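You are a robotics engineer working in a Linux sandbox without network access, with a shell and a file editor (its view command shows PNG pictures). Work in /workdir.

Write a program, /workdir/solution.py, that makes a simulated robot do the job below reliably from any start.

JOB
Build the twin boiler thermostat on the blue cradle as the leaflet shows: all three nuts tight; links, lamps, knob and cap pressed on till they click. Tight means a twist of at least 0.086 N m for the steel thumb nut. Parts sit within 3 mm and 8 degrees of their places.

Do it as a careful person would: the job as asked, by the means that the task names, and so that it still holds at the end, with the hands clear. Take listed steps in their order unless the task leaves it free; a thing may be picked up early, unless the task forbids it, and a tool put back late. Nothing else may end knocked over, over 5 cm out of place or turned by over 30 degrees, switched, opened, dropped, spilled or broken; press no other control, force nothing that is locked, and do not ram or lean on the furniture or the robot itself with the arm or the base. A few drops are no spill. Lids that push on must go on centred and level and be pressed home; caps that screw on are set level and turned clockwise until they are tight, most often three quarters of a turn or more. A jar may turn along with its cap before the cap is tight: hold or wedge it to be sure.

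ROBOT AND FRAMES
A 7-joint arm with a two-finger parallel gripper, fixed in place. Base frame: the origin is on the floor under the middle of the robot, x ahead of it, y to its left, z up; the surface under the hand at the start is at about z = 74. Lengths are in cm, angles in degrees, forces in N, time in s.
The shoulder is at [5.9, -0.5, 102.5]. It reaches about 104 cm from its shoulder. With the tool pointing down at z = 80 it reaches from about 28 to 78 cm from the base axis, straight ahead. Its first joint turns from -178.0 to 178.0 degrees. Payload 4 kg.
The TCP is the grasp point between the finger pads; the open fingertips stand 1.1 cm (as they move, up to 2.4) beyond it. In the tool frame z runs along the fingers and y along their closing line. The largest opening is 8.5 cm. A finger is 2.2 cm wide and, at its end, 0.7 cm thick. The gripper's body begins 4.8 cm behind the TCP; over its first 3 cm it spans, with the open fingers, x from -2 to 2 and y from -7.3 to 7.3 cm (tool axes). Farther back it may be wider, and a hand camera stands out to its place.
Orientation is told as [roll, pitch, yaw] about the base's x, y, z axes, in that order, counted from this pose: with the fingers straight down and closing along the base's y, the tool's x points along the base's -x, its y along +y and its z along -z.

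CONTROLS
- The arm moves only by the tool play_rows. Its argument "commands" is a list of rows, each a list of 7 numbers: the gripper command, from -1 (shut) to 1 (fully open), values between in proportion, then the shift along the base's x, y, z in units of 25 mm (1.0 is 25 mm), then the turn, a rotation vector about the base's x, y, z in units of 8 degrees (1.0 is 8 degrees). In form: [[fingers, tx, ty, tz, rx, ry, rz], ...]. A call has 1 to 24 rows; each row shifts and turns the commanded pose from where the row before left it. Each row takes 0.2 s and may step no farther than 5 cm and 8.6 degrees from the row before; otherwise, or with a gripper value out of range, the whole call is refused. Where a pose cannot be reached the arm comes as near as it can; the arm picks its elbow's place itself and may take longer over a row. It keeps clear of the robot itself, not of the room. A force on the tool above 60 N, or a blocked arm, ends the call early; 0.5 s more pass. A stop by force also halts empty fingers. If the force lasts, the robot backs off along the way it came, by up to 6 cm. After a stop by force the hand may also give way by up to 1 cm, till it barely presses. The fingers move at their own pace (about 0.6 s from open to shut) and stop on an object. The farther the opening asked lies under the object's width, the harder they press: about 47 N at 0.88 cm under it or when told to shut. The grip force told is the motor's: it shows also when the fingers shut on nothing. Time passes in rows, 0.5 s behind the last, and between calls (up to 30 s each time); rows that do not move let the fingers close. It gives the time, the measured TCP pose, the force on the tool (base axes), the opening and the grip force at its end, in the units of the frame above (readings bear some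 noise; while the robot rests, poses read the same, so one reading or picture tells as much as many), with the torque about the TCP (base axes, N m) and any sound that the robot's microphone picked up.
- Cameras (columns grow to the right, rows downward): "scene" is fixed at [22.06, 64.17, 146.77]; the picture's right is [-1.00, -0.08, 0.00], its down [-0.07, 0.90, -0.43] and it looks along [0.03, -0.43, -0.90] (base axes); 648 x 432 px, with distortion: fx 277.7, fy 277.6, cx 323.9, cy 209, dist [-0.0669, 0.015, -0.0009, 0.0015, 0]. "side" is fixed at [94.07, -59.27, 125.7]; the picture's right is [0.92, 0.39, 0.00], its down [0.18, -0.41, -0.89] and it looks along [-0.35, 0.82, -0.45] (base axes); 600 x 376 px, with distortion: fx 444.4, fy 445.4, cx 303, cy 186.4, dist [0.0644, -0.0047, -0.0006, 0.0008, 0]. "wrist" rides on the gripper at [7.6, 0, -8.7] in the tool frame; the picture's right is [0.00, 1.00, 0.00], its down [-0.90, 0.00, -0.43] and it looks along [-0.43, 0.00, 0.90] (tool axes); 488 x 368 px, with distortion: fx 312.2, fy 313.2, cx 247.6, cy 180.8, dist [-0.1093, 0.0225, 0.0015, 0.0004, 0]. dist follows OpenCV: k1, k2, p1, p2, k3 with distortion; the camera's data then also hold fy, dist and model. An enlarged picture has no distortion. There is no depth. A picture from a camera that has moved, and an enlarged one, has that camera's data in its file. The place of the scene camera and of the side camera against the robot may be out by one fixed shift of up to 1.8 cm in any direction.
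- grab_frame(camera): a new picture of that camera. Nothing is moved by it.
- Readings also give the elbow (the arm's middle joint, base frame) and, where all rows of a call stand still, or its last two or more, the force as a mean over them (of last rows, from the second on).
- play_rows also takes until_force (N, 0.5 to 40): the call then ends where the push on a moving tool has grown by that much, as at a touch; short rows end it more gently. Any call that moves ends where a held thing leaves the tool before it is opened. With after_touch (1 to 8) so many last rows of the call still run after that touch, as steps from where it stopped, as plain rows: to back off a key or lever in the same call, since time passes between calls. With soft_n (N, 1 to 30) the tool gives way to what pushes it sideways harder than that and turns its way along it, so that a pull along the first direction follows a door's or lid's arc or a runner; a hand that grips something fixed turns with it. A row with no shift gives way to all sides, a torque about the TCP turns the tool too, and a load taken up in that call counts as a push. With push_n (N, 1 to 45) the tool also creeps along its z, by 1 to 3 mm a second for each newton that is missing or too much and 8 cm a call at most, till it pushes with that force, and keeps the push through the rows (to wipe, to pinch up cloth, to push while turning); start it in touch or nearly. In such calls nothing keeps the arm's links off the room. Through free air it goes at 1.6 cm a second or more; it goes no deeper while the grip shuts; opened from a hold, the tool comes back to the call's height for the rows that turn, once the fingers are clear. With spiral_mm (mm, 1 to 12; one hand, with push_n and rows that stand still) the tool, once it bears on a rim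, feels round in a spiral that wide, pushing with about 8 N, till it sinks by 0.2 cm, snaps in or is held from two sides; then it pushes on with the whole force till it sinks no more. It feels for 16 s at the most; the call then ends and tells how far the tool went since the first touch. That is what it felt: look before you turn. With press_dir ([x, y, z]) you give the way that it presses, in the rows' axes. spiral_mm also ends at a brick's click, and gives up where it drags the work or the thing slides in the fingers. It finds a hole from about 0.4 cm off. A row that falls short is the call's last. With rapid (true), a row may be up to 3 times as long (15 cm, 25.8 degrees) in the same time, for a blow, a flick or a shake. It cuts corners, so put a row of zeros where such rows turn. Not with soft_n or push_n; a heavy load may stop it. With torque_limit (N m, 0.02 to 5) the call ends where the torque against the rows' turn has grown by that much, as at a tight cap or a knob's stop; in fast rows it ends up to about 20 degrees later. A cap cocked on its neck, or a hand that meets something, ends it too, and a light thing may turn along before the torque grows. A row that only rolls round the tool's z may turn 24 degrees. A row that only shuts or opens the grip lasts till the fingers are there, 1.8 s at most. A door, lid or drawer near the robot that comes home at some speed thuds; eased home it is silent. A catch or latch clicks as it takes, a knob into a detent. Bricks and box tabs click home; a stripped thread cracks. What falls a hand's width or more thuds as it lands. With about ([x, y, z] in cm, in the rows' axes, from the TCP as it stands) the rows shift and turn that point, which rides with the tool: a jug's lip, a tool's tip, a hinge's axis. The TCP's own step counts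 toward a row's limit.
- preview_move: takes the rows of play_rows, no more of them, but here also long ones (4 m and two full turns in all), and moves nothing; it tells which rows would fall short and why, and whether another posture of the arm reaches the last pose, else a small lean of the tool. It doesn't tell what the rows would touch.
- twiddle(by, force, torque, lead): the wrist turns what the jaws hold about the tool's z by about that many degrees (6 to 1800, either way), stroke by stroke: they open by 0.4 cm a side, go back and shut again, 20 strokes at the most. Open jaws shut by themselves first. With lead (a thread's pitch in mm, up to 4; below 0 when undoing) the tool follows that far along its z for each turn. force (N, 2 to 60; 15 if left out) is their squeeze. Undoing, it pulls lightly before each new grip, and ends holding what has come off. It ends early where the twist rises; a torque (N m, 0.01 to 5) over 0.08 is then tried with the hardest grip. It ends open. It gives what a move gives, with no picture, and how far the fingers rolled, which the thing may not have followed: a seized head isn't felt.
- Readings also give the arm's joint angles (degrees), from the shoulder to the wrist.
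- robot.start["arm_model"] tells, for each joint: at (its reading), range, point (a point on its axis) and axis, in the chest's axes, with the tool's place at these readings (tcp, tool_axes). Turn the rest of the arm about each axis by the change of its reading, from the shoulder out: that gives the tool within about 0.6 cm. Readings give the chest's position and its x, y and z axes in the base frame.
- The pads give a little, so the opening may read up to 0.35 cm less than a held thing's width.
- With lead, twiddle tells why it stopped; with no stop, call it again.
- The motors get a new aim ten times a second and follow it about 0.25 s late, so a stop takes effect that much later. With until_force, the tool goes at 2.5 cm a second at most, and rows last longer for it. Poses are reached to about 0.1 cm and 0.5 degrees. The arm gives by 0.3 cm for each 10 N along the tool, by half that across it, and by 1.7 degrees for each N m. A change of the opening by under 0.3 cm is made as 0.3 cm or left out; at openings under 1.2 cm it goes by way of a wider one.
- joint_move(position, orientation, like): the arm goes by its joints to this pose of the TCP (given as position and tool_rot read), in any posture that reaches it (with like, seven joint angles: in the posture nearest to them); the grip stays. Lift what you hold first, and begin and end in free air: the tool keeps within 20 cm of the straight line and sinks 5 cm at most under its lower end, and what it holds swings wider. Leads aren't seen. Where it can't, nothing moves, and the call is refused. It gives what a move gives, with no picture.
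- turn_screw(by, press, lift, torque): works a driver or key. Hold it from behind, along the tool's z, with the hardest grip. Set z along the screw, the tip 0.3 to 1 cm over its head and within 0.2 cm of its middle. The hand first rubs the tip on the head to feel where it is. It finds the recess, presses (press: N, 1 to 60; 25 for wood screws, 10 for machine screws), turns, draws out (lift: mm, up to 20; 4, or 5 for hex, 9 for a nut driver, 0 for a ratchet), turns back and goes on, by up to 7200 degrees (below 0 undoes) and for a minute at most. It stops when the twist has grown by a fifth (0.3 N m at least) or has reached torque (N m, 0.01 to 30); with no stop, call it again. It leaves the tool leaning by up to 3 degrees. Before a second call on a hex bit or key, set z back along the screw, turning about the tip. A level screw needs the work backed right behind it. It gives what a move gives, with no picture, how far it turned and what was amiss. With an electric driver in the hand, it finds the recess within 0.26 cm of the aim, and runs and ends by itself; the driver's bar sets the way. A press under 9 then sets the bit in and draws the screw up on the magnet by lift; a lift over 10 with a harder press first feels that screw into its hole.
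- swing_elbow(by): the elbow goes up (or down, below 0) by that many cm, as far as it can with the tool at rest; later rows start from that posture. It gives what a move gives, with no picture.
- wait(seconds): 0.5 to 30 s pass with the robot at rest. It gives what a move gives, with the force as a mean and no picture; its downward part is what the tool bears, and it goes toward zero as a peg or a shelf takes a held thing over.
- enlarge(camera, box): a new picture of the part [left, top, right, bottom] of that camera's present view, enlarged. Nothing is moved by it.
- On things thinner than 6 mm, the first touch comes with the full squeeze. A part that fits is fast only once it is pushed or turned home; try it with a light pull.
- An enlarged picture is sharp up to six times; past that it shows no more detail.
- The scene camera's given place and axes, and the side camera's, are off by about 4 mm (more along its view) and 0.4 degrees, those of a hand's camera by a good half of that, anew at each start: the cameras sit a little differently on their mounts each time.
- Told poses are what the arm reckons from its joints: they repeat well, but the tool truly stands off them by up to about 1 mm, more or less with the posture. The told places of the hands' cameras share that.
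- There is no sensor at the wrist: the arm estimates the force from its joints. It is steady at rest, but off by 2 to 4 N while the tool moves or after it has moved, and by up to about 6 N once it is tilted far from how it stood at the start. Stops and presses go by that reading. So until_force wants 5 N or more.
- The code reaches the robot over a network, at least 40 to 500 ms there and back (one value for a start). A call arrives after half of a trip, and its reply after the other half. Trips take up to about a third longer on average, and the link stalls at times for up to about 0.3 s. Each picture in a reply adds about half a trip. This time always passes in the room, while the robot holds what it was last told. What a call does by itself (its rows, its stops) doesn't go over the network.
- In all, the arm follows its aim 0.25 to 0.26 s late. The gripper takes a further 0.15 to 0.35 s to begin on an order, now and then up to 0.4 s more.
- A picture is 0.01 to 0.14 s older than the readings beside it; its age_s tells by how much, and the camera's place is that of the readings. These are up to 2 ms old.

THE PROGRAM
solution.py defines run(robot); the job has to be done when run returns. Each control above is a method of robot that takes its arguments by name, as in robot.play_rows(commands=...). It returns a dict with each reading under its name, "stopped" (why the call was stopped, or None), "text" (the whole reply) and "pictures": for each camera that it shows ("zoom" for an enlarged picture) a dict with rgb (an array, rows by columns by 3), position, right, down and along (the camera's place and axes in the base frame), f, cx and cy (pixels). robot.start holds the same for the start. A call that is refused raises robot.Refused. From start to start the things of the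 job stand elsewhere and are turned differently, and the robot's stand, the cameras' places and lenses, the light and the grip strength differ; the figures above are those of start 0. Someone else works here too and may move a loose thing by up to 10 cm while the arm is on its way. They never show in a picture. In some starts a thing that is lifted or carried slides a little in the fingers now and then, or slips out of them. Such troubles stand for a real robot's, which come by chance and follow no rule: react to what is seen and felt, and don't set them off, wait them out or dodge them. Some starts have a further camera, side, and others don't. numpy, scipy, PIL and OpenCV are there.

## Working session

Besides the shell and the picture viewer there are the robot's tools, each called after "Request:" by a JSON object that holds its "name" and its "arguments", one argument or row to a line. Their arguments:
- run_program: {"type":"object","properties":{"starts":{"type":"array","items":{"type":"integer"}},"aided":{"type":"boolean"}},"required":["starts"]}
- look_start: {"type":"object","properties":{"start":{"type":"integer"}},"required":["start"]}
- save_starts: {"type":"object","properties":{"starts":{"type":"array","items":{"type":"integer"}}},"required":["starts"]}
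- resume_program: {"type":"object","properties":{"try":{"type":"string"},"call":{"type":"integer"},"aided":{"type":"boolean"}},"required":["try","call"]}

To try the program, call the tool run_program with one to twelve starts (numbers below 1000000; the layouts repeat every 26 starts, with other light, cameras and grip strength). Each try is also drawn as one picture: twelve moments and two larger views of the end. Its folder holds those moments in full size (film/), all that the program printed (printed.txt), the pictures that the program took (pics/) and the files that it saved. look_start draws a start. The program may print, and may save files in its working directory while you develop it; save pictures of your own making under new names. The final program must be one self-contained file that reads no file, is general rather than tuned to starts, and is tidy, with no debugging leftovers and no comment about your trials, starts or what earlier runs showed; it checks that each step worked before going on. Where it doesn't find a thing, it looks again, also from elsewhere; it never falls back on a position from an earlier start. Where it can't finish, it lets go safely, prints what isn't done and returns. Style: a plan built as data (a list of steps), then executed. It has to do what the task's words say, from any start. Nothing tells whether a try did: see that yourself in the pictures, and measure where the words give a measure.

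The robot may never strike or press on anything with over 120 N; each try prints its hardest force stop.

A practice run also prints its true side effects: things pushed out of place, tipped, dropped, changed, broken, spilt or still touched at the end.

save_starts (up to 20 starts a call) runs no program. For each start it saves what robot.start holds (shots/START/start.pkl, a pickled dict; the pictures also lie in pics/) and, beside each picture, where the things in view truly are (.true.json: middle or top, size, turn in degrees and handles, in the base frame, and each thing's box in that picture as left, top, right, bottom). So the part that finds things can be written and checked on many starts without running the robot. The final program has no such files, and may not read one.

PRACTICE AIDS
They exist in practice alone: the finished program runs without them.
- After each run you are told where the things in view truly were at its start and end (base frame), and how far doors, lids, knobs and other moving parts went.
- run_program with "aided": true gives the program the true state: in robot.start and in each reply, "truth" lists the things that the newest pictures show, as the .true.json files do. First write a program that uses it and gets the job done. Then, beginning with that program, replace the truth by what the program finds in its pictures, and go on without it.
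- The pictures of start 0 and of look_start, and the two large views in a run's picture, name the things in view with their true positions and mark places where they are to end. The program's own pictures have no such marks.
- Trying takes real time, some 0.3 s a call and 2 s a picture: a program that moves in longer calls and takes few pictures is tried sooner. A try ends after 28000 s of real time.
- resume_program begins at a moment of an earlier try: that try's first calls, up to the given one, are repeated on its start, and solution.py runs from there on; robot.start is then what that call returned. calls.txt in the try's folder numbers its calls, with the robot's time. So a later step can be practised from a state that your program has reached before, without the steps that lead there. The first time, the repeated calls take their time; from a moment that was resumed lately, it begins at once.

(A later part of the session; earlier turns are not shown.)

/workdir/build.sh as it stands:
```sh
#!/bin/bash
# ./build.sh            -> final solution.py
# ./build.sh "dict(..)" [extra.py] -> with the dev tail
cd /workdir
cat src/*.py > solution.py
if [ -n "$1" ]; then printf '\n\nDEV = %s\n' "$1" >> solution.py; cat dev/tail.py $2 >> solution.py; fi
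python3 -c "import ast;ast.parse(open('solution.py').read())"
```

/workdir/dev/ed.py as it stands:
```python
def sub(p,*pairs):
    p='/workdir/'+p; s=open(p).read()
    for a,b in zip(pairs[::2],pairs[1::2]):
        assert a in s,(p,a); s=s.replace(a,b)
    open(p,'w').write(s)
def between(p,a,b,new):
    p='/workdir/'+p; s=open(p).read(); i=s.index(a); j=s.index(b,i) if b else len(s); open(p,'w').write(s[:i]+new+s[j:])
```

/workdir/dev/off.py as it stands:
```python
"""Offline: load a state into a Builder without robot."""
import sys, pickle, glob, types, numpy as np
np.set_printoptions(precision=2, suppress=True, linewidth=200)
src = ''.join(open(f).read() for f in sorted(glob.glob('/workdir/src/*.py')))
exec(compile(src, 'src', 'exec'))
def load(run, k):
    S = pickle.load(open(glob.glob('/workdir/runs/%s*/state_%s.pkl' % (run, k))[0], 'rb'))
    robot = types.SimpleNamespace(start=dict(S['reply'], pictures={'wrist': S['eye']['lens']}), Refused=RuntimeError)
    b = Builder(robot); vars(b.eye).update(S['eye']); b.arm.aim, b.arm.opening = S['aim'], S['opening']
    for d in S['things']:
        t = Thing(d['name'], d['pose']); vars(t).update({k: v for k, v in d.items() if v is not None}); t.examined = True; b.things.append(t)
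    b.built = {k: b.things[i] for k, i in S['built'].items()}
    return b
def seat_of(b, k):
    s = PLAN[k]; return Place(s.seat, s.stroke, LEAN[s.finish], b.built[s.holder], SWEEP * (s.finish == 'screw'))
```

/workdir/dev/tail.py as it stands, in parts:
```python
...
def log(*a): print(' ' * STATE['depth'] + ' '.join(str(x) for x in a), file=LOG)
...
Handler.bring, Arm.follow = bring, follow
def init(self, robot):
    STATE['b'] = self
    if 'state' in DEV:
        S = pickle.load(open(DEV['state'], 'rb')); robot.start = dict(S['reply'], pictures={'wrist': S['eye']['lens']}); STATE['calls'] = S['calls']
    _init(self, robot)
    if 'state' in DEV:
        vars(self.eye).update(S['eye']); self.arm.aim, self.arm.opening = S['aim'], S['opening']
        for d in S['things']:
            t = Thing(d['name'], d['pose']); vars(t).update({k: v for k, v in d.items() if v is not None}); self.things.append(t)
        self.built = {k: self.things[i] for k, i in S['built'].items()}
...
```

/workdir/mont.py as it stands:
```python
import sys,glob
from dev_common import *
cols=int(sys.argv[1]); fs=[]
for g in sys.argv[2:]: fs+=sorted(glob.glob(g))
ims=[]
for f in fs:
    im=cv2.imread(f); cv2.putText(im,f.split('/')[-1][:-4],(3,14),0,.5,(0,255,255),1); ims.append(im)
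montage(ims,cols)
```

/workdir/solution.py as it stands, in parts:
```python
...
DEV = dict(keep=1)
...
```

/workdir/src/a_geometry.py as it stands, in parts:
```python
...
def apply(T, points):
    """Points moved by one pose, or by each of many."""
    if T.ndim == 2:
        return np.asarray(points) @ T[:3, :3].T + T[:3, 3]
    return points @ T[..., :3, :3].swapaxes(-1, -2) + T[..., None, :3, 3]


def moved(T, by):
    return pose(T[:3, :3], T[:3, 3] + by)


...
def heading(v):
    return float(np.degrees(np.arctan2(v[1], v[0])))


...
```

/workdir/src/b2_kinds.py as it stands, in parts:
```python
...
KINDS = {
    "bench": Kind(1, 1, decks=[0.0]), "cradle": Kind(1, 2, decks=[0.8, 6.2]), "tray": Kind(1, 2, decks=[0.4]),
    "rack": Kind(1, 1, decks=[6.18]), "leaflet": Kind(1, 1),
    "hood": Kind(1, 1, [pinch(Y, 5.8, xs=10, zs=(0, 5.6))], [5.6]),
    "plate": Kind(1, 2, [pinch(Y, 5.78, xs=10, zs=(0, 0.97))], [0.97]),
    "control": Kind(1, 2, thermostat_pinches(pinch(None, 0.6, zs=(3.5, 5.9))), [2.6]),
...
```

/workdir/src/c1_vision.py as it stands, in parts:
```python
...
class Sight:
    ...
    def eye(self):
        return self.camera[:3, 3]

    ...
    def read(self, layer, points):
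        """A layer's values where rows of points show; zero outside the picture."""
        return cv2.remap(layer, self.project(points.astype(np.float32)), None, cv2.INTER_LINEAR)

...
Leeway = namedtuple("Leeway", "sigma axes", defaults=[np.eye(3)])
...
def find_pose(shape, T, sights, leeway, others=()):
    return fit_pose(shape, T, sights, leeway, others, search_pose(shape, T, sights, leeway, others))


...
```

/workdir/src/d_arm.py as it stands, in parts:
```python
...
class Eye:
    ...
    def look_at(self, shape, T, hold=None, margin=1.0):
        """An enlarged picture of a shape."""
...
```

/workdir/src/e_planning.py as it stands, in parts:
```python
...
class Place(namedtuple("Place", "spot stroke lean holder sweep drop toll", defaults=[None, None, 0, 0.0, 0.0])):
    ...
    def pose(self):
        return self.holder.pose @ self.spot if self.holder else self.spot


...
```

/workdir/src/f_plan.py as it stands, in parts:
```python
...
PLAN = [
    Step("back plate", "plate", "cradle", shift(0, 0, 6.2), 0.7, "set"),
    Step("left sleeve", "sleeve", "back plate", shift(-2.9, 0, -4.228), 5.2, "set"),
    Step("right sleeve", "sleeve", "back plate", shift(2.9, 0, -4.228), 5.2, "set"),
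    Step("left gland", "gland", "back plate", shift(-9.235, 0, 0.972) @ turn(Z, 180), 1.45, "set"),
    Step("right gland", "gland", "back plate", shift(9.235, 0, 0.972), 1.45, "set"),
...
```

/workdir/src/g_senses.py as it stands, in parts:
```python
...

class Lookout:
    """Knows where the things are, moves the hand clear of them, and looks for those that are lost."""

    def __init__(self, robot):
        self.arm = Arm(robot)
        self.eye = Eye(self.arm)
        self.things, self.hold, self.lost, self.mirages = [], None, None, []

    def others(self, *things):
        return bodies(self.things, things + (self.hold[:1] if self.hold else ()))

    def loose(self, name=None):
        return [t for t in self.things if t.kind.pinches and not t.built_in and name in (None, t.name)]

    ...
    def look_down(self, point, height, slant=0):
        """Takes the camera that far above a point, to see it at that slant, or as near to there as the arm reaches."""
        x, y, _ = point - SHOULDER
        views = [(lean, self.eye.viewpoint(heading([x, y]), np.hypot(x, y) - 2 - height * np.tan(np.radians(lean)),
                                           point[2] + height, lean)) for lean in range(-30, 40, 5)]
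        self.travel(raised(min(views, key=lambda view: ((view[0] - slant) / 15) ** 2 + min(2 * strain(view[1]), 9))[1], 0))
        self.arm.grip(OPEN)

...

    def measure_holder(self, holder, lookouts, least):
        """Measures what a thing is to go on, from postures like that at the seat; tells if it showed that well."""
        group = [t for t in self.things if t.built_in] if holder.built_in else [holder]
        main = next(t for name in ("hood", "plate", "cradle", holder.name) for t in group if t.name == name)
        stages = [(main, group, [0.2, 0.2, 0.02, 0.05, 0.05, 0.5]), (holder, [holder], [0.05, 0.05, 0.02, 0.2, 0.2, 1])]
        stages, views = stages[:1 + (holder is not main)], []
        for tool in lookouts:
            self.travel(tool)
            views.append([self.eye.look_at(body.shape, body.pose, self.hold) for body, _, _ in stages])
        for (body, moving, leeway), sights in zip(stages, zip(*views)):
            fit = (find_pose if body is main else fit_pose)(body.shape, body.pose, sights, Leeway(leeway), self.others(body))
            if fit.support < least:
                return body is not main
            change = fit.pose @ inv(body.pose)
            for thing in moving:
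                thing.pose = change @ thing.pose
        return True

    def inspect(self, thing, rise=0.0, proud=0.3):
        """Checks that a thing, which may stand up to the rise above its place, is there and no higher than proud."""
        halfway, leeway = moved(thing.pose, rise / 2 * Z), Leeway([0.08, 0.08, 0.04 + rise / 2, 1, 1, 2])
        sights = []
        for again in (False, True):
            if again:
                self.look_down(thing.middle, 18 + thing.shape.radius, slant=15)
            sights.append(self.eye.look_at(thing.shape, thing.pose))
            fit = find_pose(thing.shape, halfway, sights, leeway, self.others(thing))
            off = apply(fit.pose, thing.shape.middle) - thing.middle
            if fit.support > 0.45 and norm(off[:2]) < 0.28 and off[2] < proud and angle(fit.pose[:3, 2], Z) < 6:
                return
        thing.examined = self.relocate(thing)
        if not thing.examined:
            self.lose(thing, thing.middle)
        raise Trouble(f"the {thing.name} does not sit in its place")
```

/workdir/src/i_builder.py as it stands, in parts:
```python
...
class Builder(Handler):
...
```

View /workdir/v.png

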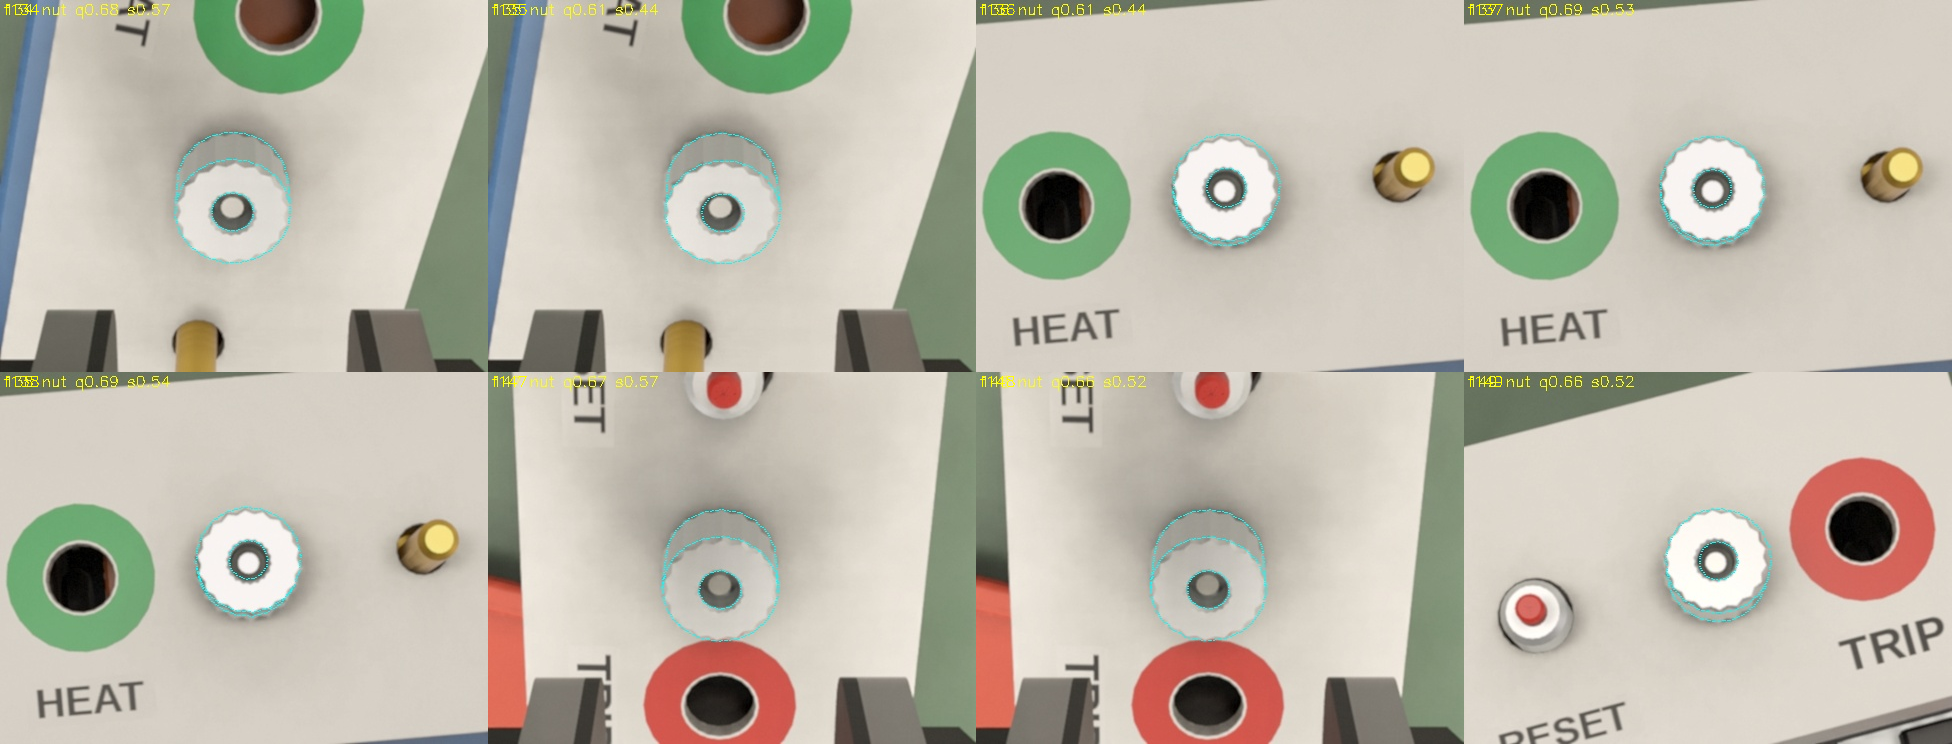

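```bash
cd /workdir && awk '/STATE 14 /,/STATE 17 /' runs/029_start14/log.txt | grep -v 'play [0-9]*  t' | grep 'hood q\|nut q\|lower\|first touch\|twid\|> \(put\|screw\|do\)' | sed "s/ e \[[^]]*\]//; s/{[^}]*}//; s/  */ /g; s/stopped in.*//; s/ w [0-9].*the tool went//; s/ F .* the fingers//" | cut -c1-120; python3 - <<'E'
exec(open('/workdir/dev/off.py').read())
for k in (13, 14, 15, 16, 17, 19):
    b = load('029_start14', k); print(k, b.built['back plate'].pose[:3, 3], heading(b.built['back plate'].pose[:3, 0]))
E
```

```text
> do left nut (965s)
f128 nut q0.68 s0.67 v1.00 [ 0.09 -0.06 -0.02 -0.05 0.44 2.47]
f129 nut q0.67 s0.66 v1.00 [ 0.01 -0. -0. 0. 0. 1.36]
f130 hood q0.90 s0.91 v0.55 [-0.05 0.14 0.03 0.02 -0.02 0.17]
f131 nut q0.59 s0.68 v1.00 [ 0. -0.03 -0. -0.03 -0.29 -0.15]
f132 nut q0.60 s0.69 v1.00 [ 0. -0.02 -0.02 -0.47 -1.56 -1.01]
> put left nut (988s)
= lower 0.46
> screw nut (1006s)
f133 nut q0.70 s0.61 v1.00 [ 0.15 -0.03 0.01 0.34 0.01 -0.39]
#469 twid 0 t1110 [51.74, 38.83, 89.52] F [-2.9, 1.1, -1.8] w 2.48 0.2 j3 -30 fingers rolled: 40.0 strokes: 1
#474 twid 0 t1131 [51.74, 38.83, 89.53] F [-2.3, 0.7, 0.2] w 2.48 0.0 j3 -27 fingers rolled: 40.0 strokes: 1
#479 twid 0 t1156 [51.71, 38.8, 89.51] F [-0.4, -0.5, -2.4] w 2.4 0.1 j3 -35 fingers rolled: 2.0 strokes: 2 stopped: the
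f134 nut q0.68 s0.57 v1.00 [-0.04 -0.16 0.11 0.16 -0.24 0.14]
f135 nut q0.61 s0.44 v1.00 [-0.01 -0.15 0.09 -0.34 0.58 -0.09]
f136 nut q0.61 s0.44 v1.00 [-0.01 -0.15 0.09 -0.34 0.58 -0.09]
f137 nut q0.69 s0.53 v1.00 [ 0. -0.11 -0.07 0.09 0.04 2.04]
f138 nut q0.69 s0.54 v1.00 [ 0. 0. -0. -0. 0. 0.6]
> do left nut (1252s)
> screw nut (1253s)
f139 nut q0.68 s0.52 v1.00 [ 0.01 -0.13 -0.31 -0.57 0.11 0.47]
#491 twid 0 t1187 [51.74, 38.79, 89.51] F [-0.8, 1.0, 0.4] w 2.4 0.1 j3 8 fingers rolled: 2.0 strokes: 2 stopped: the tw
f140 nut q0.74 s0.63 v1.00 [ 0.04 -0.02 -0.28 0.21 0.66 0.36]
> do right nut (1277s)
f141 nut q0.68 s0.70 v1.00 [ 0.09 -0.06 -0.02 -0.14 0.42 2.35]
f142 nut q0.68 s0.69 v1.00 [ 0.01 -0. -0. -0. 0. 1.18]
f143 hood q0.73 s0.71 v0.57 [-0.01 0.09 0.01 0.01 -0.03 -0.39]
f144 nut q0.63 s0.68 v1.00 [-0. -0.03 -0. -0.02 -0.37 -0.13]
f145 nut q0.63 s0.68 v1.00 [ 0. -0.03 -0.02 -0.33 -1.21 -0.61]
> put right nut (1295s)
= lower 0.72
#506 play 3 t1229 [59.82, 30.73, 89.96] F [-1.7, -2.4, 6.4] since the first touch: [0.0, -0.05, -0.34]
= lower 0.39
> screw nut (1382s)
f146 nut q0.73 s0.63 v1.00 [ 0.14 -0.05 -0.19 0.12 0.38 -0.38]
#543 twid 0 t1359 [59.77, 30.85, 89.49] F [-0.9, -1.3, -0.4] w 2.48 0.1 j3 -20 fingers rolled: 40.0 strokes: 1
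#548 twid 0 t1379 [59.75, 30.87, 89.55] F [-1.0, -0.5, -0.2] w 2.48 0.0 j3 -20 fingers rolled: 40.0 strokes: 1
#553 twid 0 t1406 [59.75, 30.81, 89.45] F [-1.7, 1.4, -0.3] w 2.4 0.0 j3 -25 fingers rolled: 2.0 strokes: 2 stopped: the
f147 nut q0.67 s0.57 v1.00 [-0.09 -0.18 0.18 0.31 -0.73 -0.03]
f148 nut q0.66 s0.52 v1.00 [-0.07 -0.21 0.11 0.38 -0.41 0.02]
f149 nut q0.66 s0.52 v1.00 [-0.07 -0.21 0.11 0.38 -0.41 0.02]
f150 nut q0.67 s0.51 v1.00 [-0.01 -0.13 -0.07 -0.14 -0.13 -0.19]
f151 nut q0.70 s0.56 v1.00 [-0.03 -0. -0. -0. -0. 0.79]
> do right nut (1645s)
> screw nut (1646s)
f152 nut q0.71 s0.56 v1.00 [-0.02 -0.15 -0.36 0.27 -0.05 -0.06]
#565 twid 0 t1437 [59.8, 30.71, 89.45] F [-0.3, 1.3, 0.6] w 2.48 0.0 j3 12 fingers rolled: 2.0 strokes: 2 stopped: the t
f153 nut q0.76 s0.65 v1.00 [-0. -0.11 -0.25 0.23 0.54 0.91]
> do green lamp (1671s)
f156 hood q0.77 s0.85 v0.54 [ 0.01 -0.27 0.02 0.01 0.02 -0.09]
> put green lamp (1693s)
= lower 0.08
13 [55.82 34.7  80.22] -44.91580773367833
14 [55.82 34.7  80.22] -44.91580773367833
15 [55.77 34.84 80.25] -44.74416399108454
16 [55.77 34.93 80.26] -45.13554261531703
17 [55.78 34.66 80.28] -45.22400215198327
19 [55.76 34.76 80.31] -45.038828622102876
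```

```bash
cd /workdir && python3 - <<'E'
exec(open('dev/ed.py').read())
sub('src/g_senses.py', 'def measure_holder(self, holder, lookouts, least):', 'def measure_holder(self, holder, lookouts, least, riders=()):',
'''        main = next(t for name in ("hood", "plate", "cradle", holder.name) for t in group if t.name == name)
        stages = [(main, group, [0.2, 0.2, 0.02, 0.05, 0.05, 0.5]), (holder, [holder], [0.05, 0.05, 0.02, 0.2, 0.2, 1])]
''', '''        main = main_body(group)
        stages = [(main, [*group, *riders], [0.2, 0.2, 0.02, 0.05, 0.05, 0.5]),
                  (holder, [holder], [0.05, 0.05, 0.02, 0.2, 0.2, 1])]
''', '''class Lookout:''', '''def main_body(group):
    """Of things that are built together, the one that shows best."""
    return next((t for name in ("hood", "plate") for t in group if t.name == name), group[0])


class Lookout:''')
between('src/g_senses.py', '        halfway, leeway = moved(thing.pose, rise / 2 * Z)', '            off = apply(fit.pose, thing.shape.middle) - thing.middle', '''        leeway = Leeway([0.08, 0.08, 0.04 + rise / 2, 1, 1, 2])
        for look in range(3):
            if look == 2:
                self.look_down(thing.middle, 18 + thing.shape.radius, slant=25)
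            if look:
                self.measure_holder(main_body([t for t in self.things if t.built_in]), [self.arm.aim], 0.54, [thing])
            sight = self.eye.look_at(thing.shape, thing.pose)
            fit = find_pose(thing.shape, moved(thing.pose, rise / 2 * Z), [sight], leeway, self.others(thing))
''')
sub('dev/tail.py', 'def init(self, robot):', '''_complete = Builder.complete
def complete(self, step):
    if _complete(self, step): return True
    if 'drop' not in DEV or any(s.holder == step.label for s in PLAN): return False
    print('SKIP', step.label); log('SKIP', step.label)
    if not self.loose(step.part): KINDS[step.part] = KINDS[step.part]._replace(count=KINDS[step.part].count - 1)
    return True
Builder.complete = complete
def init(self, robot):''')
E
./build.sh "dict(keep=1,drop=range(1,20),chance=0.3)"
```

```text
(no output)
```

Request:
{"name": "run_program", "arguments": {
  "starts": [24,27,28,29]
}}

```text
start 24: the program ran to its end; ended at 1384 s after 640 calls; force stops 0; side effects: none; picture: runs/030_start24/film.png
truly, at the start (base frame, cm): back plate middle [29.7, 51.3, 77.7], turned 143.0 degrees; brass immersion sleeve middle [15.0, 70.4, 77.0], turned -70.0 degrees; brass immersion sleeve middle [17.4, 53.8, 77.0], turned 42.0 degrees; control thermostat middle [49.3, 49.0, 76.5], turned 59.0 degrees; safety limiter middle [56.3, 53.5, 75.7], turned 96.0 degrees; clamp bar middle [39.2, 38.2, 74.4], turned -152.0 degrees; terminal block middle [60.6, 30.8, 75.7], turned -48.0 degrees; cable gland middle [67.7, 22.8, 75.4], turned -48.0 degrees; terminal block middle [63.9, 27.1, 75.7], turned -48.0 degrees; cable gland middle [71.4, 18.7, 75.4], turned -48.0 degrees; housing hood middle [72.5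, 45.3, 76.8], turned 142.0 degrees; link plug middle [55.8, 26.5, 75.1], turned -48.0 degrees; link plug middle [59.1, 22.8, 75.1], turned -48.0 degrees; steel thumb nut middle [53.3, 22.2, 74.9], turned -48.0 degrees; steel thumb nut middle [56.9, 18.1, 74.9], turned -48.0 degrees; steel thumb nut middle [60.6, 14.0, 74.9], turned -48.0 degrees
truly, at the end (base frame, cm): back plate middle [52.3, 45.3, 83.9], turned 135.0 degrees; brass immersion sleeve middle [54.4, 43.3, 79.0], turned -172.0 degrees; brass immersion sleeve middle [50.2, 47.4, 79.0], turned 79.0 degrees; control thermostat middle [50.3, 47.4, 82.6], turned -45.0 degrees; safety limiter middle [54.4, 43.3, 82.5], turned 135.0 degrees; clamp bar middle [52.3, 45.4, 85.1], turned 135.0 degrees; terminal block middle [47.0, 50.7, 82.5], turned 135.0 degrees; cable gland middle [45.3, 52.3, 82.2], turned 135.0 degrees; terminal block middle [57.7, 40.1, 82.5], turned -45.0 degrees; cable gland middle [59.5, 36.8, 75.8], turned -117.0 degrees; housing hood middle [72.5, 45.3, 76.8], turned 142.0 degrees; link plug middle [47.0, 50.7, 83.8], turned -45.0 degrees; link plug middle [57.7, 40.1, 83.8], turned -45.0 degrees; steel thumb nut middle [52.3, 45.3, 86.0], turned -143.0 degrees; steel thumb nut middle [56.9, 18.1, 74.9], turned -48.0 degrees; steel thumb nut middle [60.6, 14.0, 74.9], turned -48.0 degrees
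left sleeve: the sleeve slipped out of the fingers
left gland: the gland does not go into its place
right gland: the gland does not sit in its place
right gland: the gland cannot be taken where it lies
right gland: the gland cannot be taken where it lies
right gland: the gland cannot be taken where it lies
right gland: the gland cannot be taken where it lies
right gland: the gland cannot be taken where it lies
right gland: the gland cannot be taken where it lies
right gland: the gland cannot be taken where it lies
SKIP right gland
DROP left terminal block
left terminal block: the terminal slipped out of the fingers
DROP left link
left link: the link slipped out of the fingers
DROP control thermostat
control thermostat: the control slipped out of the fingers
control thermostat: the fingers did not close on the control as they should
control thermostat: the fingers did not close on the control as they should
control thermostat: the fingers did not close on the control as they should
control thermostat: the fingers did not close on the control as they should
DROP safety limiter
safety limiter: the limiter slipped out of the fingers
hood: the gland cannot be taken where it lies
hood: the gland cannot be taken where it lies
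hood: the gland cannot be taken where it lies
hood: the gland cannot be taken where it lies
hood: the gland cannot be taken where it lies
hood: the gland cannot be taken where it lies
hood: the gland cannot be taken where it lies
hood: the gland cannot be taken where it lies
Not done: hood, left nut, right nut, green lamp, red lamp, knob, reset cap
real 1405 s, calls 640

start 27: the program ran to its end; ended at 1643 s after 964 calls; force stops 0; side effects: tw nut bar on the floor; picture: runs/030_start27/film.png
truly, at the start (base frame, cm): back plate middle [40.4, 29.9, 77.7], turned 116.0 degrees; brass immersion sleeve middle [35.2, 61.2, 77.0], turned -157.0 degrees; brass immersion sleeve middle [28.7, 65.9, 77.0], turned -48.0 degrees; control thermostat middle [37.8, 43.8, 75.7], turned 122.0 degrees; safety limiter middle [41.2, 17.9, 76.1], turned 39.0 degrees; clamp bar middle [29.0, 54.8, 74.4], turned 139.0 degrees; terminal block middle [67.7, 8.6, 75.7], turned -42.0 degrees; cable gland middle [75.7, 1.4, 75.4], turned -42.0 degrees; terminal block middle [71.4, 5.2, 75.7], turned -42.0 degrees; cable gland middle [79.7, -2.3, 75.4], turned -42.0 degrees; housing hood middle [85.4, 20.3, 76.8], turned 57.0 degrees; link plug middle [63.4, 3.8, 75.1], turned -42.0 degrees; link plug middle [67.1, 0.4, 75.1], turned -42.0 degrees; steel thumb nut middle [61.3, -0.7, 74.9], turned -42.0 degrees; steel thumb nut middle [65.4, -4.4, 74.9], turned -42.0 degrees; steel thumb nut middle [69.5, -8.1, 74.9], turned -42.0 degrees
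truly, at the end (base frame, cm): back plate middle [55.8, 27.6, 83.9], turned -45.0 degrees; brass immersion sleeve middle [53.7, 29.6, 79.0], turned -107.0 degrees; brass immersion sleeve middle [57.9, 25.7, 79.0], turned 15.0 degrees; control thermostat middle [53.7, 29.7, 82.6], turned -45.0 degrees; safety limiter middle [58.0, 25.7, 82.5], turned -45.0 degrees; clamp bar middle [55.8, 27.7, 85.1], turned 136.0 degrees; terminal block middle [50.5, 32.9, 82.5], turned -45.0 degrees; cable gland middle [48.8, 34.7, 82.2], turned 135.0 degrees; terminal block middle [61.1, 22.3, 82.5], turned 135.0 degrees; cable gland middle [62.8, 20.6, 82.2], turned -45.0 degrees; housing hood middle [55.8, 27.7, 84.0], turned -45.0 degrees; link plug middle [50.5, 32.9, 83.8], turned -46.0 degrees; link plug middle [61.1, 22.3, 83.8], turned -45.0 degrees; steel thumb nut middle [88.3, -52.2, 0.5], turned 110.0 degrees; steel thumb nut middle [55.8, 27.6, 86.0], turned -147.0 degrees; steel thumb nut middle [51.8, 31.6, 87.3], turned -134.0 degrees
DROP right link
right link: the link slipped out of the fingers
right link: the link does not sit in its place
DROP middle nut
middle nut: the nut slipped out of the fingers
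middle nut: the nut does not sit in its place
right nut: the nut is not to be seen
right nut: the nut is not to be seen
right nut: the nut is not to be seen
right nut: the nut is not to be seen
right nut: the nut is not to be seen
right nut: the nut is not to be seen
right nut: the nut is not to be seen
right nut: the nut is not to be seen
SKIP right nut
real 1890 s, calls 964

start 28: the program ran to its end; ended at 1194 s after 601 calls; force stops 0; side effects: none; picture: runs/030_start28/film.png
truly, at the start (base frame, cm): back plate middle [18.1, 42.8, 77.7], turned -3.0 degrees; brass immersion sleeve middle [7.2, 71.6, 77.0], turned 71.0 degrees; brass immersion sleeve middle [33.6, 20.7, 77.0], turned -66.0 degrees; control thermostat middle [46.4, 40.2, 75.7], turned 80.0 degrees; safety limiter middle [44.5, 48.3, 76.1], turned -164.0 degrees; clamp bar middle [4.2, 53.8, 74.4], turned 149.0 degrees; terminal block middle [51.7, 20.4, 75.7], turned -45.0 degrees; cable gland middle [59.2, 12.9, 75.4], turned -45.0 degrees; terminal block middle [55.2, 16.9, 75.7], turned -45.0 degrees; cable gland middle [63.1, 9.0, 75.4], turned -45.0 degrees; housing hood middle [65.5, 21.0, 76.8], turned -45.0 degrees; link plug middle [47.1, 15.8, 75.1], turned -45.0 degrees; link plug middle [50.6, 12.3, 75.1], turned -45.0 degrees; steel thumb nut middle [44.8, 11.4, 74.9], turned -45.0 degrees; steel thumb nut middle [48.7, 7.6, 74.9], turned -45.0 degrees; steel thumb nut middle [52.6, 3.7, 74.9], turned -45.0 degrees
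truly, at the end (base frame, cm): back plate middle [41.7, 34.7, 83.9], turned -45.0 degrees; brass immersion sleeve middle [43.7, 32.7, 79.0], turned -105.0 degrees; brass immersion sleeve middle [39.7, 36.8, 79.0], turned 14.0 degrees; control thermostat middle [39.7, 36.8, 82.6], turned -45.0 degrees; safety limiter middle [43.8, 32.7, 82.5], turned 135.0 degrees; clamp bar middle [41.7, 34.8, 85.1], turned 135.0 degrees; terminal block middle [36.4, 40.1, 82.5], turned -45.0 degrees; cable gland middle [34.7, 41.8, 82.2], turned 135.0 degrees; terminal block middle [47.0, 29.4, 82.5], turned 135.0 degrees; cable gland middle [48.7, 27.7, 82.2], turned -45.0 degrees; housing hood middle [8.0, 55.8, 84.2], turned 3.0 degrees; link plug middle [36.4, 40.1, 83.8], turned 135.0 degrees; link plug middle [47.0, 29.4, 83.8], turned -45.0 degrees; steel thumb nut middle [41.7, 34.7, 86.0], turned -99.0 degrees; steel thumb nut middle [48.7, 7.6, 74.9], turned -45.0 degrees; steel thumb nut middle [52.6, 3.7, 74.9], turned -45.0 degrees
DROP right gland
right gland: the gland slipped out of the fingers
right gland: the gland could not be turned the right way
DROP left terminal block
left terminal block: the terminal slipped out of the fingers
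DROP left link
left link: the link slipped out of the fingers
control thermostat: the control does not go into its place
control thermostat: the control does not go into its place
DROP hood
hood: the hood slipped out of the fingers
hood: the arm did not arrive (out of reach)
hood: the arm did not arrive (out of reach)
hood: the arm did not arrive (out of reach)
hood: the arm did not arrive (out of reach)
hood: the arm did not arrive (out of reach)
hood: the arm did not arrive (out of reach)
hood: the arm did not arrive (out of reach)
Not done: hood, left nut, right nut, green lamp, red lamp, knob, reset cap
real 1223 s, calls 594

start 29: the program ran to its end; ended at 1719 s after 799 calls; force stops 0; side effects: none; picture: runs/030_start29/film.png
truly, at the start (base frame, cm): back plate middle [12.0, 56.0, 77.7], turned -52.0 degrees; brass immersion sleeve middle [45.1, 36.8, 77.8], turned -58.0 degrees; brass immersion sleeve middle [34.4, 36.8, 77.0], turned -177.0 degrees; control thermostat middle [57.2, 47.4, 76.1], turned 46.0 degrees; safety limiter middle [52.6, 48.3, 75.7], turned 143.0 degrees; clamp bar middle [45.9, 52.2, 74.4], turned 83.0 degrees; terminal block middle [54.4, 23.9, 75.7], turned -50.0 degrees; cable gland middle [61.3, 15.7, 75.4], turned -50.0 degrees; terminal block middle [57.6, 20.0, 75.7], turned -50.0 degrees; cable gland middle [64.8, 11.4, 75.4], turned -50.0 degrees; housing hood middle [81.9, 26.7, 76.8], turned 27.0 degrees; link plug middle [49.4, 19.7, 75.1], turned -50.0 degrees; link plug middle [52.6, 15.9, 75.1], turned -50.0 degrees; steel thumb nut middle [46.8, 15.6, 74.9], turned -50.0 degrees; steel thumb nut middle [50.3, 11.3, 74.9], turned -50.0 degrees; steel thumb nut middle [53.8,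 7.1, 74.9], turned -50.0 degrees
truly, at the end (base frame, cm): back plate middle [45.3, 38.2, 83.9], turned -45.0 degrees; brass immersion sleeve middle [47.3, 36.3, 79.0], turned 75.0 degrees; brass immersion sleeve middle [43.2, 40.4, 79.0], turned -165.0 degrees; control thermostat middle [43.2, 40.3, 82.6], turned 135.0 degrees; safety limiter middle [47.3, 36.3, 82.5], turned -45.0 degrees; clamp bar middle [45.2, 38.3, 85.1], turned 135.0 degrees; terminal block middle [40.0, 43.6, 82.5], turned -45.0 degrees; cable gland middle [38.3, 45.2, 82.2], turned 135.0 degrees; terminal block middle [50.6, 33.0, 82.5], turned -45.0 degrees; cable gland middle [52.2, 31.3, 82.2], turned -45.0 degrees; housing hood middle [45.4, 38.3, 84.0], turned -45.0 degrees; link plug middle [40.0, 43.6, 83.8], turned -45.0 degrees; link plug middle [50.6, 33.0, 83.8], turned -45.0 degrees; steel thumb nut middle [49.5, 26.2, 74.5], turned -79.0 degrees; steel thumb nut middle [50.3, 11.3, 74.9], turned -50.0 degrees; steel thumb nut middle [53.8, 7.1, 74.9], turned -50.0 degrees
DROP left sleeve
left sleeve: the sleeve slipped out of the fingers
DROP left gland
left gland: the gland slipped out of the fingers
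DROP left terminal block
left terminal block: the terminal slipped out of the fingers
DROP middle nut
middle nut: the nut slipped out of the fingers
middle nut: the nut is not where it was
middle nut: the nut is not where it was
middle nut: the nut is not where it was
middle nut: the nut is not where it was
middle nut: the nut is not where it was
middle nut: the nut is not where it was
middle nut: the nut is not where it was
SKIP middle nut
left nut: the nut cannot be taken where it lies
left nut: the nut cannot be taken where it lies
left nut: the nut cannot be taken where it lies
left nut: the nut cannot be taken where it lies
left nut: the nut cannot be taken where it lies
left nut: the nut cannot be taken where it lies
left nut: the nut cannot be taken where it lies
left nut: the nut cannot be taken where it lies
SKIP left nut
right nut: the nut cannot be taken where it lies
right nut: the nut cannot be taken where it lies
right nut: the nut cannot be taken where it lies
right nut: the nut cannot be taken where it lies
right nut: the nut cannot be taken where it lies
right nut: the nut cannot be taken where it lies
right nut: the nut cannot be taken where it lies
right nut: the nut cannot be taken where it lies
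SKIP right nut
green lamp: the green lamp does not go into its place
real 1685 s, calls 799
```

```bash
cd /workdir && awk '/STATE 3 /,/cannot be taken/' runs/030_start24/log.txt | grep -v 'play [0-9]*  t' | sed "s/ e \[[^]]*\]//; s/{[^}]*}//; s/  */ /g; s/; the commanded.*//; s/ w [0-9].*the tool went//; s/ w [0-9].*stopped//; s/stopped in row 3.*//" | grep -v '> \(carry\|take\|bring\)\|! \(carry\|do\)' | cut -c1-130; grep -h 'astray' runs/030*/log.txt | sort | uniq -c
```

```text
STATE 3 call 121
> do left gland (245s)
f036 gland q0.88 s0.83 v0.91 [-0.02 0.02 0.16 0.35 0.08 -1.12]
f037 gland q0.87 s0.79 v0.89 [-0.04 0.04 0.01 0. 0. 0.02]
#125 play 6 t260 [67.17, 23.45, 77.88] F [0.7, -2.3, 0.9] w 3.97 0.0 j3 -3 
f038 plate q0.76 s0.76 v0.43 [-0.12 -0.11 0. -0.01 0.03 -0.02]
f039 gland q0.74 s0.71 v0.91 [-0.05 -0.04 -0.09 -0.25 0.03 -0.13]
f040 gland q0.73 s0.70 v0.91 [ 0. -0.04 -0.18 -0.51 -0.06 -0.2 ]
> put left gland (265s)
#135 play 16 t282 [45.8, 51.8, 86.13] F [1.1, -1.0, 0.8] in row 8: TOUCH
= lower 1.14
#136 play 3 t287 [45.72, 52.13, 84.88] F [1.0, -0.1, 0.7] since the first touch: [-0.08, 0.31, -1.27] 
#139 play 4 t290 [45.72, 52.15, 84.87] F [0.3, -0.9, 2.0] in row 4: TOUCH
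= lower -0.12
f041 gland q0.66 s0.53 v0.84 [ 0.04 0.26 -0.26 -1.31 0.21 -0.76]
f042 gland q0.76 s0.74 v0.90 [-0.06 0.43 0.01 0.39 -0.3 0.27]
= gone_astray 1.0
! put the gland does not go into its place
> do left gland (280s)
f043 plate q0.78 s0.79 v0.44 [ 0.02 -0.06 0. -0.01 0.02 -0.1 ]
f044 gland q0.73 s0.70 v0.91 [-0.06 -0.09 -0.07 -0.1 -0.01 -0.03]
f045 gland q0.73 s0.71 v0.91 [-0.01 -0.09 -0.16 -0.16 -0.04 -0.02]
> put left gland (284s)
#147 play 17 t299 [45.86, 51.76, 86.17] F [0.7, -3.6, 1.9] in row 8: TOUCH
= lower 1.25
#148 play 3 t305 [45.9, 51.57, 84.86] F [1.1, -2.7, 1.0] since the first touch: [0.05, -0.16, -1.27] 
#151 play 5 t309 [45.92, 51.59, 84.87] F [-0.2, -2.4, 1.1] in row 5: TOUCH
= lower -0.05
f046 gland q0.79 s0.72 v0.85 [ 0.04 -0.02 0.1 0.24 0.48 -0.54]
f047 gland q0.79 s0.72 v0.84 [ 0.07 -0.06 0.01 0.2 0.62 -0.67]
= gone_astray 0.0
= put -0.05
f048 gland q0.84 s0.77 v0.86 [ 0.04 -0.03 0. -0.28 -0.09 -0.04]
STATE 4 call 155
> do right gland (301s)
f049 gland q0.89 s0.82 v0.91 [-0.02 0.08 0.17 0.36 0.05 -1.27]
f050 gland q0.87 s0.78 v0.89 [-0.04 0.04 0.01 0. 0. 0.06]
#160 play 6 t328 [70.89, 19.43, 77.85] F [-0.7, -0.6, 1.4] w 3.97 0.0 j3 -1 
f051 plate q0.72 s0.64 v0.46 [ 0.11 0.14 -0. 0.02 -0.02 0.22]
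f052 gland q0.78 s0.64 v0.91 [ 0.02 0.03 -0.01 -0.13 -0.84 0.47]
f053 gland q0.77 s0.62 v0.91 [ 0.01 0.03 -0.01 -0.08 -1.21 0.57]
> put right gland (316s)
#168 play 16 t340 [58.92, 38.72, 86.09] F [2.1, -2.0, 0.8] in row 10: TOUCH
= lower 1.07
#169 play 3 t346 [59.15, 38.34, 84.89] F [-0.3, -0.9, 1.9] since the first touch: [0.23, -0.39, -1.23] 
#172 play 4 t350 [59.18, 38.34, 84.87] F [-1.1, -2.0, 5.8] w 2.99 46.5 j3 -0 
= lower -0.15
f054 gland q0.76 s0.58 v0.82 [ 0.14 -0.17 -0.47 -0.43 -0.79 -0.08]
f055 gland q0.78 s0.62 v0.91 [ 0.31 -0.27 0.02 0.8 -0.5 -1.23]
= gone_astray 0.0
= put -0.15
f056 gland q0.43 s0.19 v0.85 [-0.04 0.07 0.01 0.11 0.29 -0.05]
f057 plate q0.82 s0.76 v0.62 [ 0.06 0.01 -0. 0.01 -0.02 -0.08]
f058 gland q0.44 s0.21 v0.85 [ 0.01 -0.01 -0. 0.07 -0.08 1.31]
f059 plate q0.89 s0.81 v0.77 [-0.15 -0.01 -0. 0.02 -0.01 0.11]
f060 gland q0.35 s0.33 v0.98 [ 0.09 0.18 0.01 -0.7 -0.65 0.38]
f061 gland q0.39 s0.29 v1.00 [0.87 1. 0.23 0.68 0.02 1.29]
! inspect the gland does not sit in its place
> do right gland (338s)
> look_round (338s)
find gland (True,) [0.44, 0.36, 0.33] [59.49 36.98 75.75] [-0. -0.01 1. ]
stock: dropped [] missing []
> examine gland (343s)
find gland (True,) [0.38, 0.33, 0.33] [59.22 37.14 75.75] [ 0.01 -0. 1. ]
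f062 gland q0.69 s0.48 v0.34 [ 0.11 0.11 0.27 0.35 -0.26 -0.12]
f063 gland q0.69 s0.48 v0.34 [ 0.11 0.11 0.27 0.35 -0.26 -0.12]
f064 gland q0.56 s0.33 v0.46 [ 0.09 0.28 -0.24 2.99 12.27 3.21]
f065 gland q0.56 s0.33 v0.46 [ 0.09 0.28 -0.24 2.99 12.27 3.21]
f066 gland q0.68 s0.53 v0.43 [ 0.1 -0.08 -0.71 1.14 -6.61 -1.11]
f067 gland q0.68 s0.53 v0.43 [ 0.1 -0.08 -0.71 1.14 -6.61 -1.11]
f068 gland q0.57 s0.34 v0.30 [ 0.04 -0.02 -0.15 1.31 -4.01 1.54]
f069 gland q0.57 s0.34 v0.30 [ 0.04 -0.02 -0.15 1.31 -4.01 1.54]
f070 gland q0.46 s0.23 v0.49 [ 0.08 -0.05 -0.37 3.06 -3.45 0.29]
f071 gland q0.46 s0.23 v0.49 [ 0.08 -0.05 -0.37 3.06 -3.45 0.29]
f072 gland q0.56 s0.36 v0.34 [ 0.03 -0.03 -0.32 3.96 2.1 0.62]
f073 gland q0.56 s0.36 v0.34 [ 0.03 -0.03 -0.32 3.96 2.1 0.62]
f074 gland q0.72 s0.57 v0.62 [-0.02 -0.1 0.05 3.49 -1.26 0.66]
f075 gland q0.72 s0.57 v0.62 [-0.02 -0.1 0.05 3.49 -1.26 0.66]
> make_room gland (350s)
> drag gland (350s)
! drag the gland cannot be taken where it lies
     13 = gone_astray 0.0
      1 = gone_astray 1.0
```

```bash
cd /workdir && cat > dev/zs.py <<'E'
import sys, glob, re, numpy as np, collections
np.set_printoptions(precision=2, suppress=True, linewidth=200)
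for f in sorted(glob.glob('/workdir/runs/0[23]*/log.txt')):
    if f.split('/')[3][:3] < '026': continue
    L = open(f).read().split('\n'); Zs = collections.defaultdict(list); H = []; lows = []; stage = None
    for i, l in enumerate(L):
        m = re.match(r'\s*> (\w+) ?(.*?) \(', l)
        if m: stage, n = m[1], 0; lab = m[2]
        m = re.match(r'\s*f\d+ (.*) q\S+ s\S+ v\S+ \[(.*)\]', l)
        if m:
            v = np.array(m[2].split(), float); n += 1
            if stage == 'take' and n == 1: Zs[m[1]].append(v[2])
            if stage == 'bring' and m[1] == 'gland' and n == 3: H.append(v[2])
        m = re.match(r'\s*= lower (\S+)', l)
        if m and stage == 'put' and 'gland' in lab: lows.append(float(m[1]))
    if H: print(f.split('/')[3], ' '.join('%s %.2f' % (k[:4], np.mean(Zs[k])) for k in ('gland', 'terminal', 'link', 'nut', 'plate', 'hood') if Zs[k]), 'hold', np.array(H), 'lower', lows)
E
python3 dev/zs.py; grep -h -B1 'gone_astray' runs/030*/log.txt | grep -v '^--\|astray' | sed 's/^ *//' | cut -c1-70
```

```text
026_start10 glan -0.02 term 0.03 link 0.02 nut -0.01 plat 0.02 hood 0.05 hold [-0.03 -0.07] lower [0.04, 0.08]
026_start11 glan 0.03 term 0.04 link 0.03 nut -0.02 plat 0.00 hood 0.06 hold [-0.03  0.07] lower [1.41, 0.02, 1.25, -0.06]
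026_start15 glan 0.08 term -0.01 link 0.01 nut -0.02 plat -0.02 hood 0.04 hold [-0.04 -0.11] lower [0.05, 1.11, 0.02]
026_start16 glan 0.01 term 0.05 link 0.01 nut -0.01 plat 0.11 hood 0.04 hold [-0.06 -0.12] lower [-0.01, -0.01]
026_start18 glan -0.03 term 0.01 link 0.01 nut 0.00 plat 0.03 hood 0.04 hold [-0.07  0.15] lower [0.02, 1.29, -0.04]
026_start19 glan 0.06 term 0.05 link 0.04 nut 0.02 plat 0.08 hood 0.14 hold [-0.05  0.15] lower [0.03, 1.27, -0.07]
026_start4 glan 0.00 term 0.04 link 0.02 nut 0.03 plat 0.01 hood 0.09 hold [ 0.02 -0.04] lower [1.38, 0.01, 0.0]
026_start7 glan 0.01 term 0.01 link 0.01 nut 0.02 plat -0.01 hood -0.01 hold [-0.12  0.06] lower [1.39, 0.06, -0.01]
027_start0 glan 0.16 term 0.22 link 0.15 nut 0.06 plat 0.17 hold [-0.13 -0.08  0.01] lower [1.45, 0.34, 1.5, 0.18, 1.44, 0.09]
027_start12 glan 0.03 term 0.05 link 0.04 nut 0.02 plat 0.03 hold [-0.06 -0.   -0.02] lower [-0.01, -0.01]
027_start14 glan 0.10 term 0.05 link -0.05 nut -0.01 plat 0.01 hood 0.16 hold [-0.03 -0.17] lower [0.03, 0.19]
027_start20 glan 0.01 term 0.04 link 0.04 nut 0.00 plat 0.01 hood 0.09 hold [0.09 0.08] lower [1.3, -0.05, 1.33, -0.01]
027_start24 glan 0.03 term 0.04 link 0.04 plat 0.04 hold [-0.02 -0.11] lower [1.48, 0.21, 1.37, 0.06]
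027_start25 glan 0.01 term 0.04 link 0.03 nut 0.01 plat -0.01 hood 0.07 hold [ 0.13 -0.02] lower [0.09, 1.32, 0.11]
027_start3 glan 0.03 term 0.06 link 0.03 nut 0.01 plat 0.01 hood 0.14 hold [-0.08 -0.04] lower [0.05, 1.39, 0.04]
027_start8 glan -0.03 term 0.02 link 0.01 nut 0.01 plat 0.00 hold [0.17 0.05] lower [-0.08, -0.02]
029_start14 glan 0.10 term 0.04 link -0.03 nut -0.02 plat 0.03 hood 0.11 hold [-0.01  0.04] lower [-0.0, -0.0]
029_start24 glan 0.15 plat -0.12 hold [-0.2  -0.13] lower [1.17, 0.02, 1.15, -0.08]
029_start26 glan 0.05 term 0.03 link 0.14 nut 0.00 plat 0.02 hold [-0.09 -0.05] lower [1.27, -0.0, 0.03]
029_start8 glan -0.01 term 0.02 link 0.01 nut 0.01 plat 0.03 hold [-0.02  0.02] lower [0.04, 0.1]
030_start24 glan 0.17 term -0.06 link -0.02 nut 0.02 plat -0.05 hold [-0.18 -0.16 -0.01] lower [1.14, -0.12, 1.25, -0.05, 1.07, -0.15]
030_start27 glan -0.01 term 0.06 link 0.07 nut 0.02 plat 0.00 hood 0.14 hold [0.09 0.03] lower [1.28, -0.04, -0.05]
030_start28 glan 0.02 term 0.07 link 0.04 nut -0.01 plat 0.10 hood 0.21 hold [-0.06 -0.06] lower [0.04, -0.0]
030_start29 glan 0.03 term 0.06 link 0.03 nut 0.00 plat 0.00 hood 0.08 hold [0.02 0.08] lower [1.42, -0.01, 0.0]
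f042 gland q0.76 s0.74 v0.90 [-0.06  0.43  0.01  0.39 -0.3   0.27]
f047 gland q0.79 s0.72 v0.84 [ 0.07 -0.06  0.01  0.2   0.62 -0.67]
f055 gland q0.78 s0.62 v0.91 [ 0.31 -0.27  0.02  0.8  -0.5  -1.23]
f128 link q0.58 s0.84 v0.64 [-0.07  0.25  0.01  2.17  2.85 -0.71]
f028 gland q0.75 s0.73 v0.85 [ 0.11 -0.    0.01  0.41  0.64  0.04]
f137 control q0.24 s0.62 v0.02 [ 0.   -0.16 -0.01 -1.94 -2.01  0.3 ]
f194 nut q0.46 s0.59 v1.00 [-0.17 -0.03 -0.    0.06 -0.07  0.42]
f203 green lamp q0.43 s0.76 v0.81 [-0.01  0.04  0.02 -0.82 -0.2   0.37
f215 knob q0.68 s0.70 v0.78 [-0.06 -0.21  0.    0.07 -0.25 -0.28]
f222 cap q0.73 s0.62 v1.00 [ 0.19 -0.08 -0.   -0.21 -0.57  0.38]
f008 plate q0.84 s0.88 v0.64 [-0.11 -0.03  0.01  0.06 -0.15 -0.26]
f013 plate q0.80 s0.84 v0.62 [-0.1   0.02  0.01  0.19  0.25 -0.6 ]
f073 gland q0.74 s0.75 v0.85 [ 0.07 -0.12  0.    0.26  0.43 -0.17]
f235 green lamp q0.28 s0.58 v0.83 [0.49 0.06 0.01 0.82 3.08 0.35]
```

```bash
cd /workdir && python3 mont.py 3 runs/030_start24/f0{37,40,42}.jpg && python3 - <<'E'
import cv2
im = cv2.imread('/workdir/v.png'); h, w = im.shape[:2]
cv2.imwrite('/workdir/v.png', im[int(h*.1):int(h*.9)])
E
```

```text
(no output)
```

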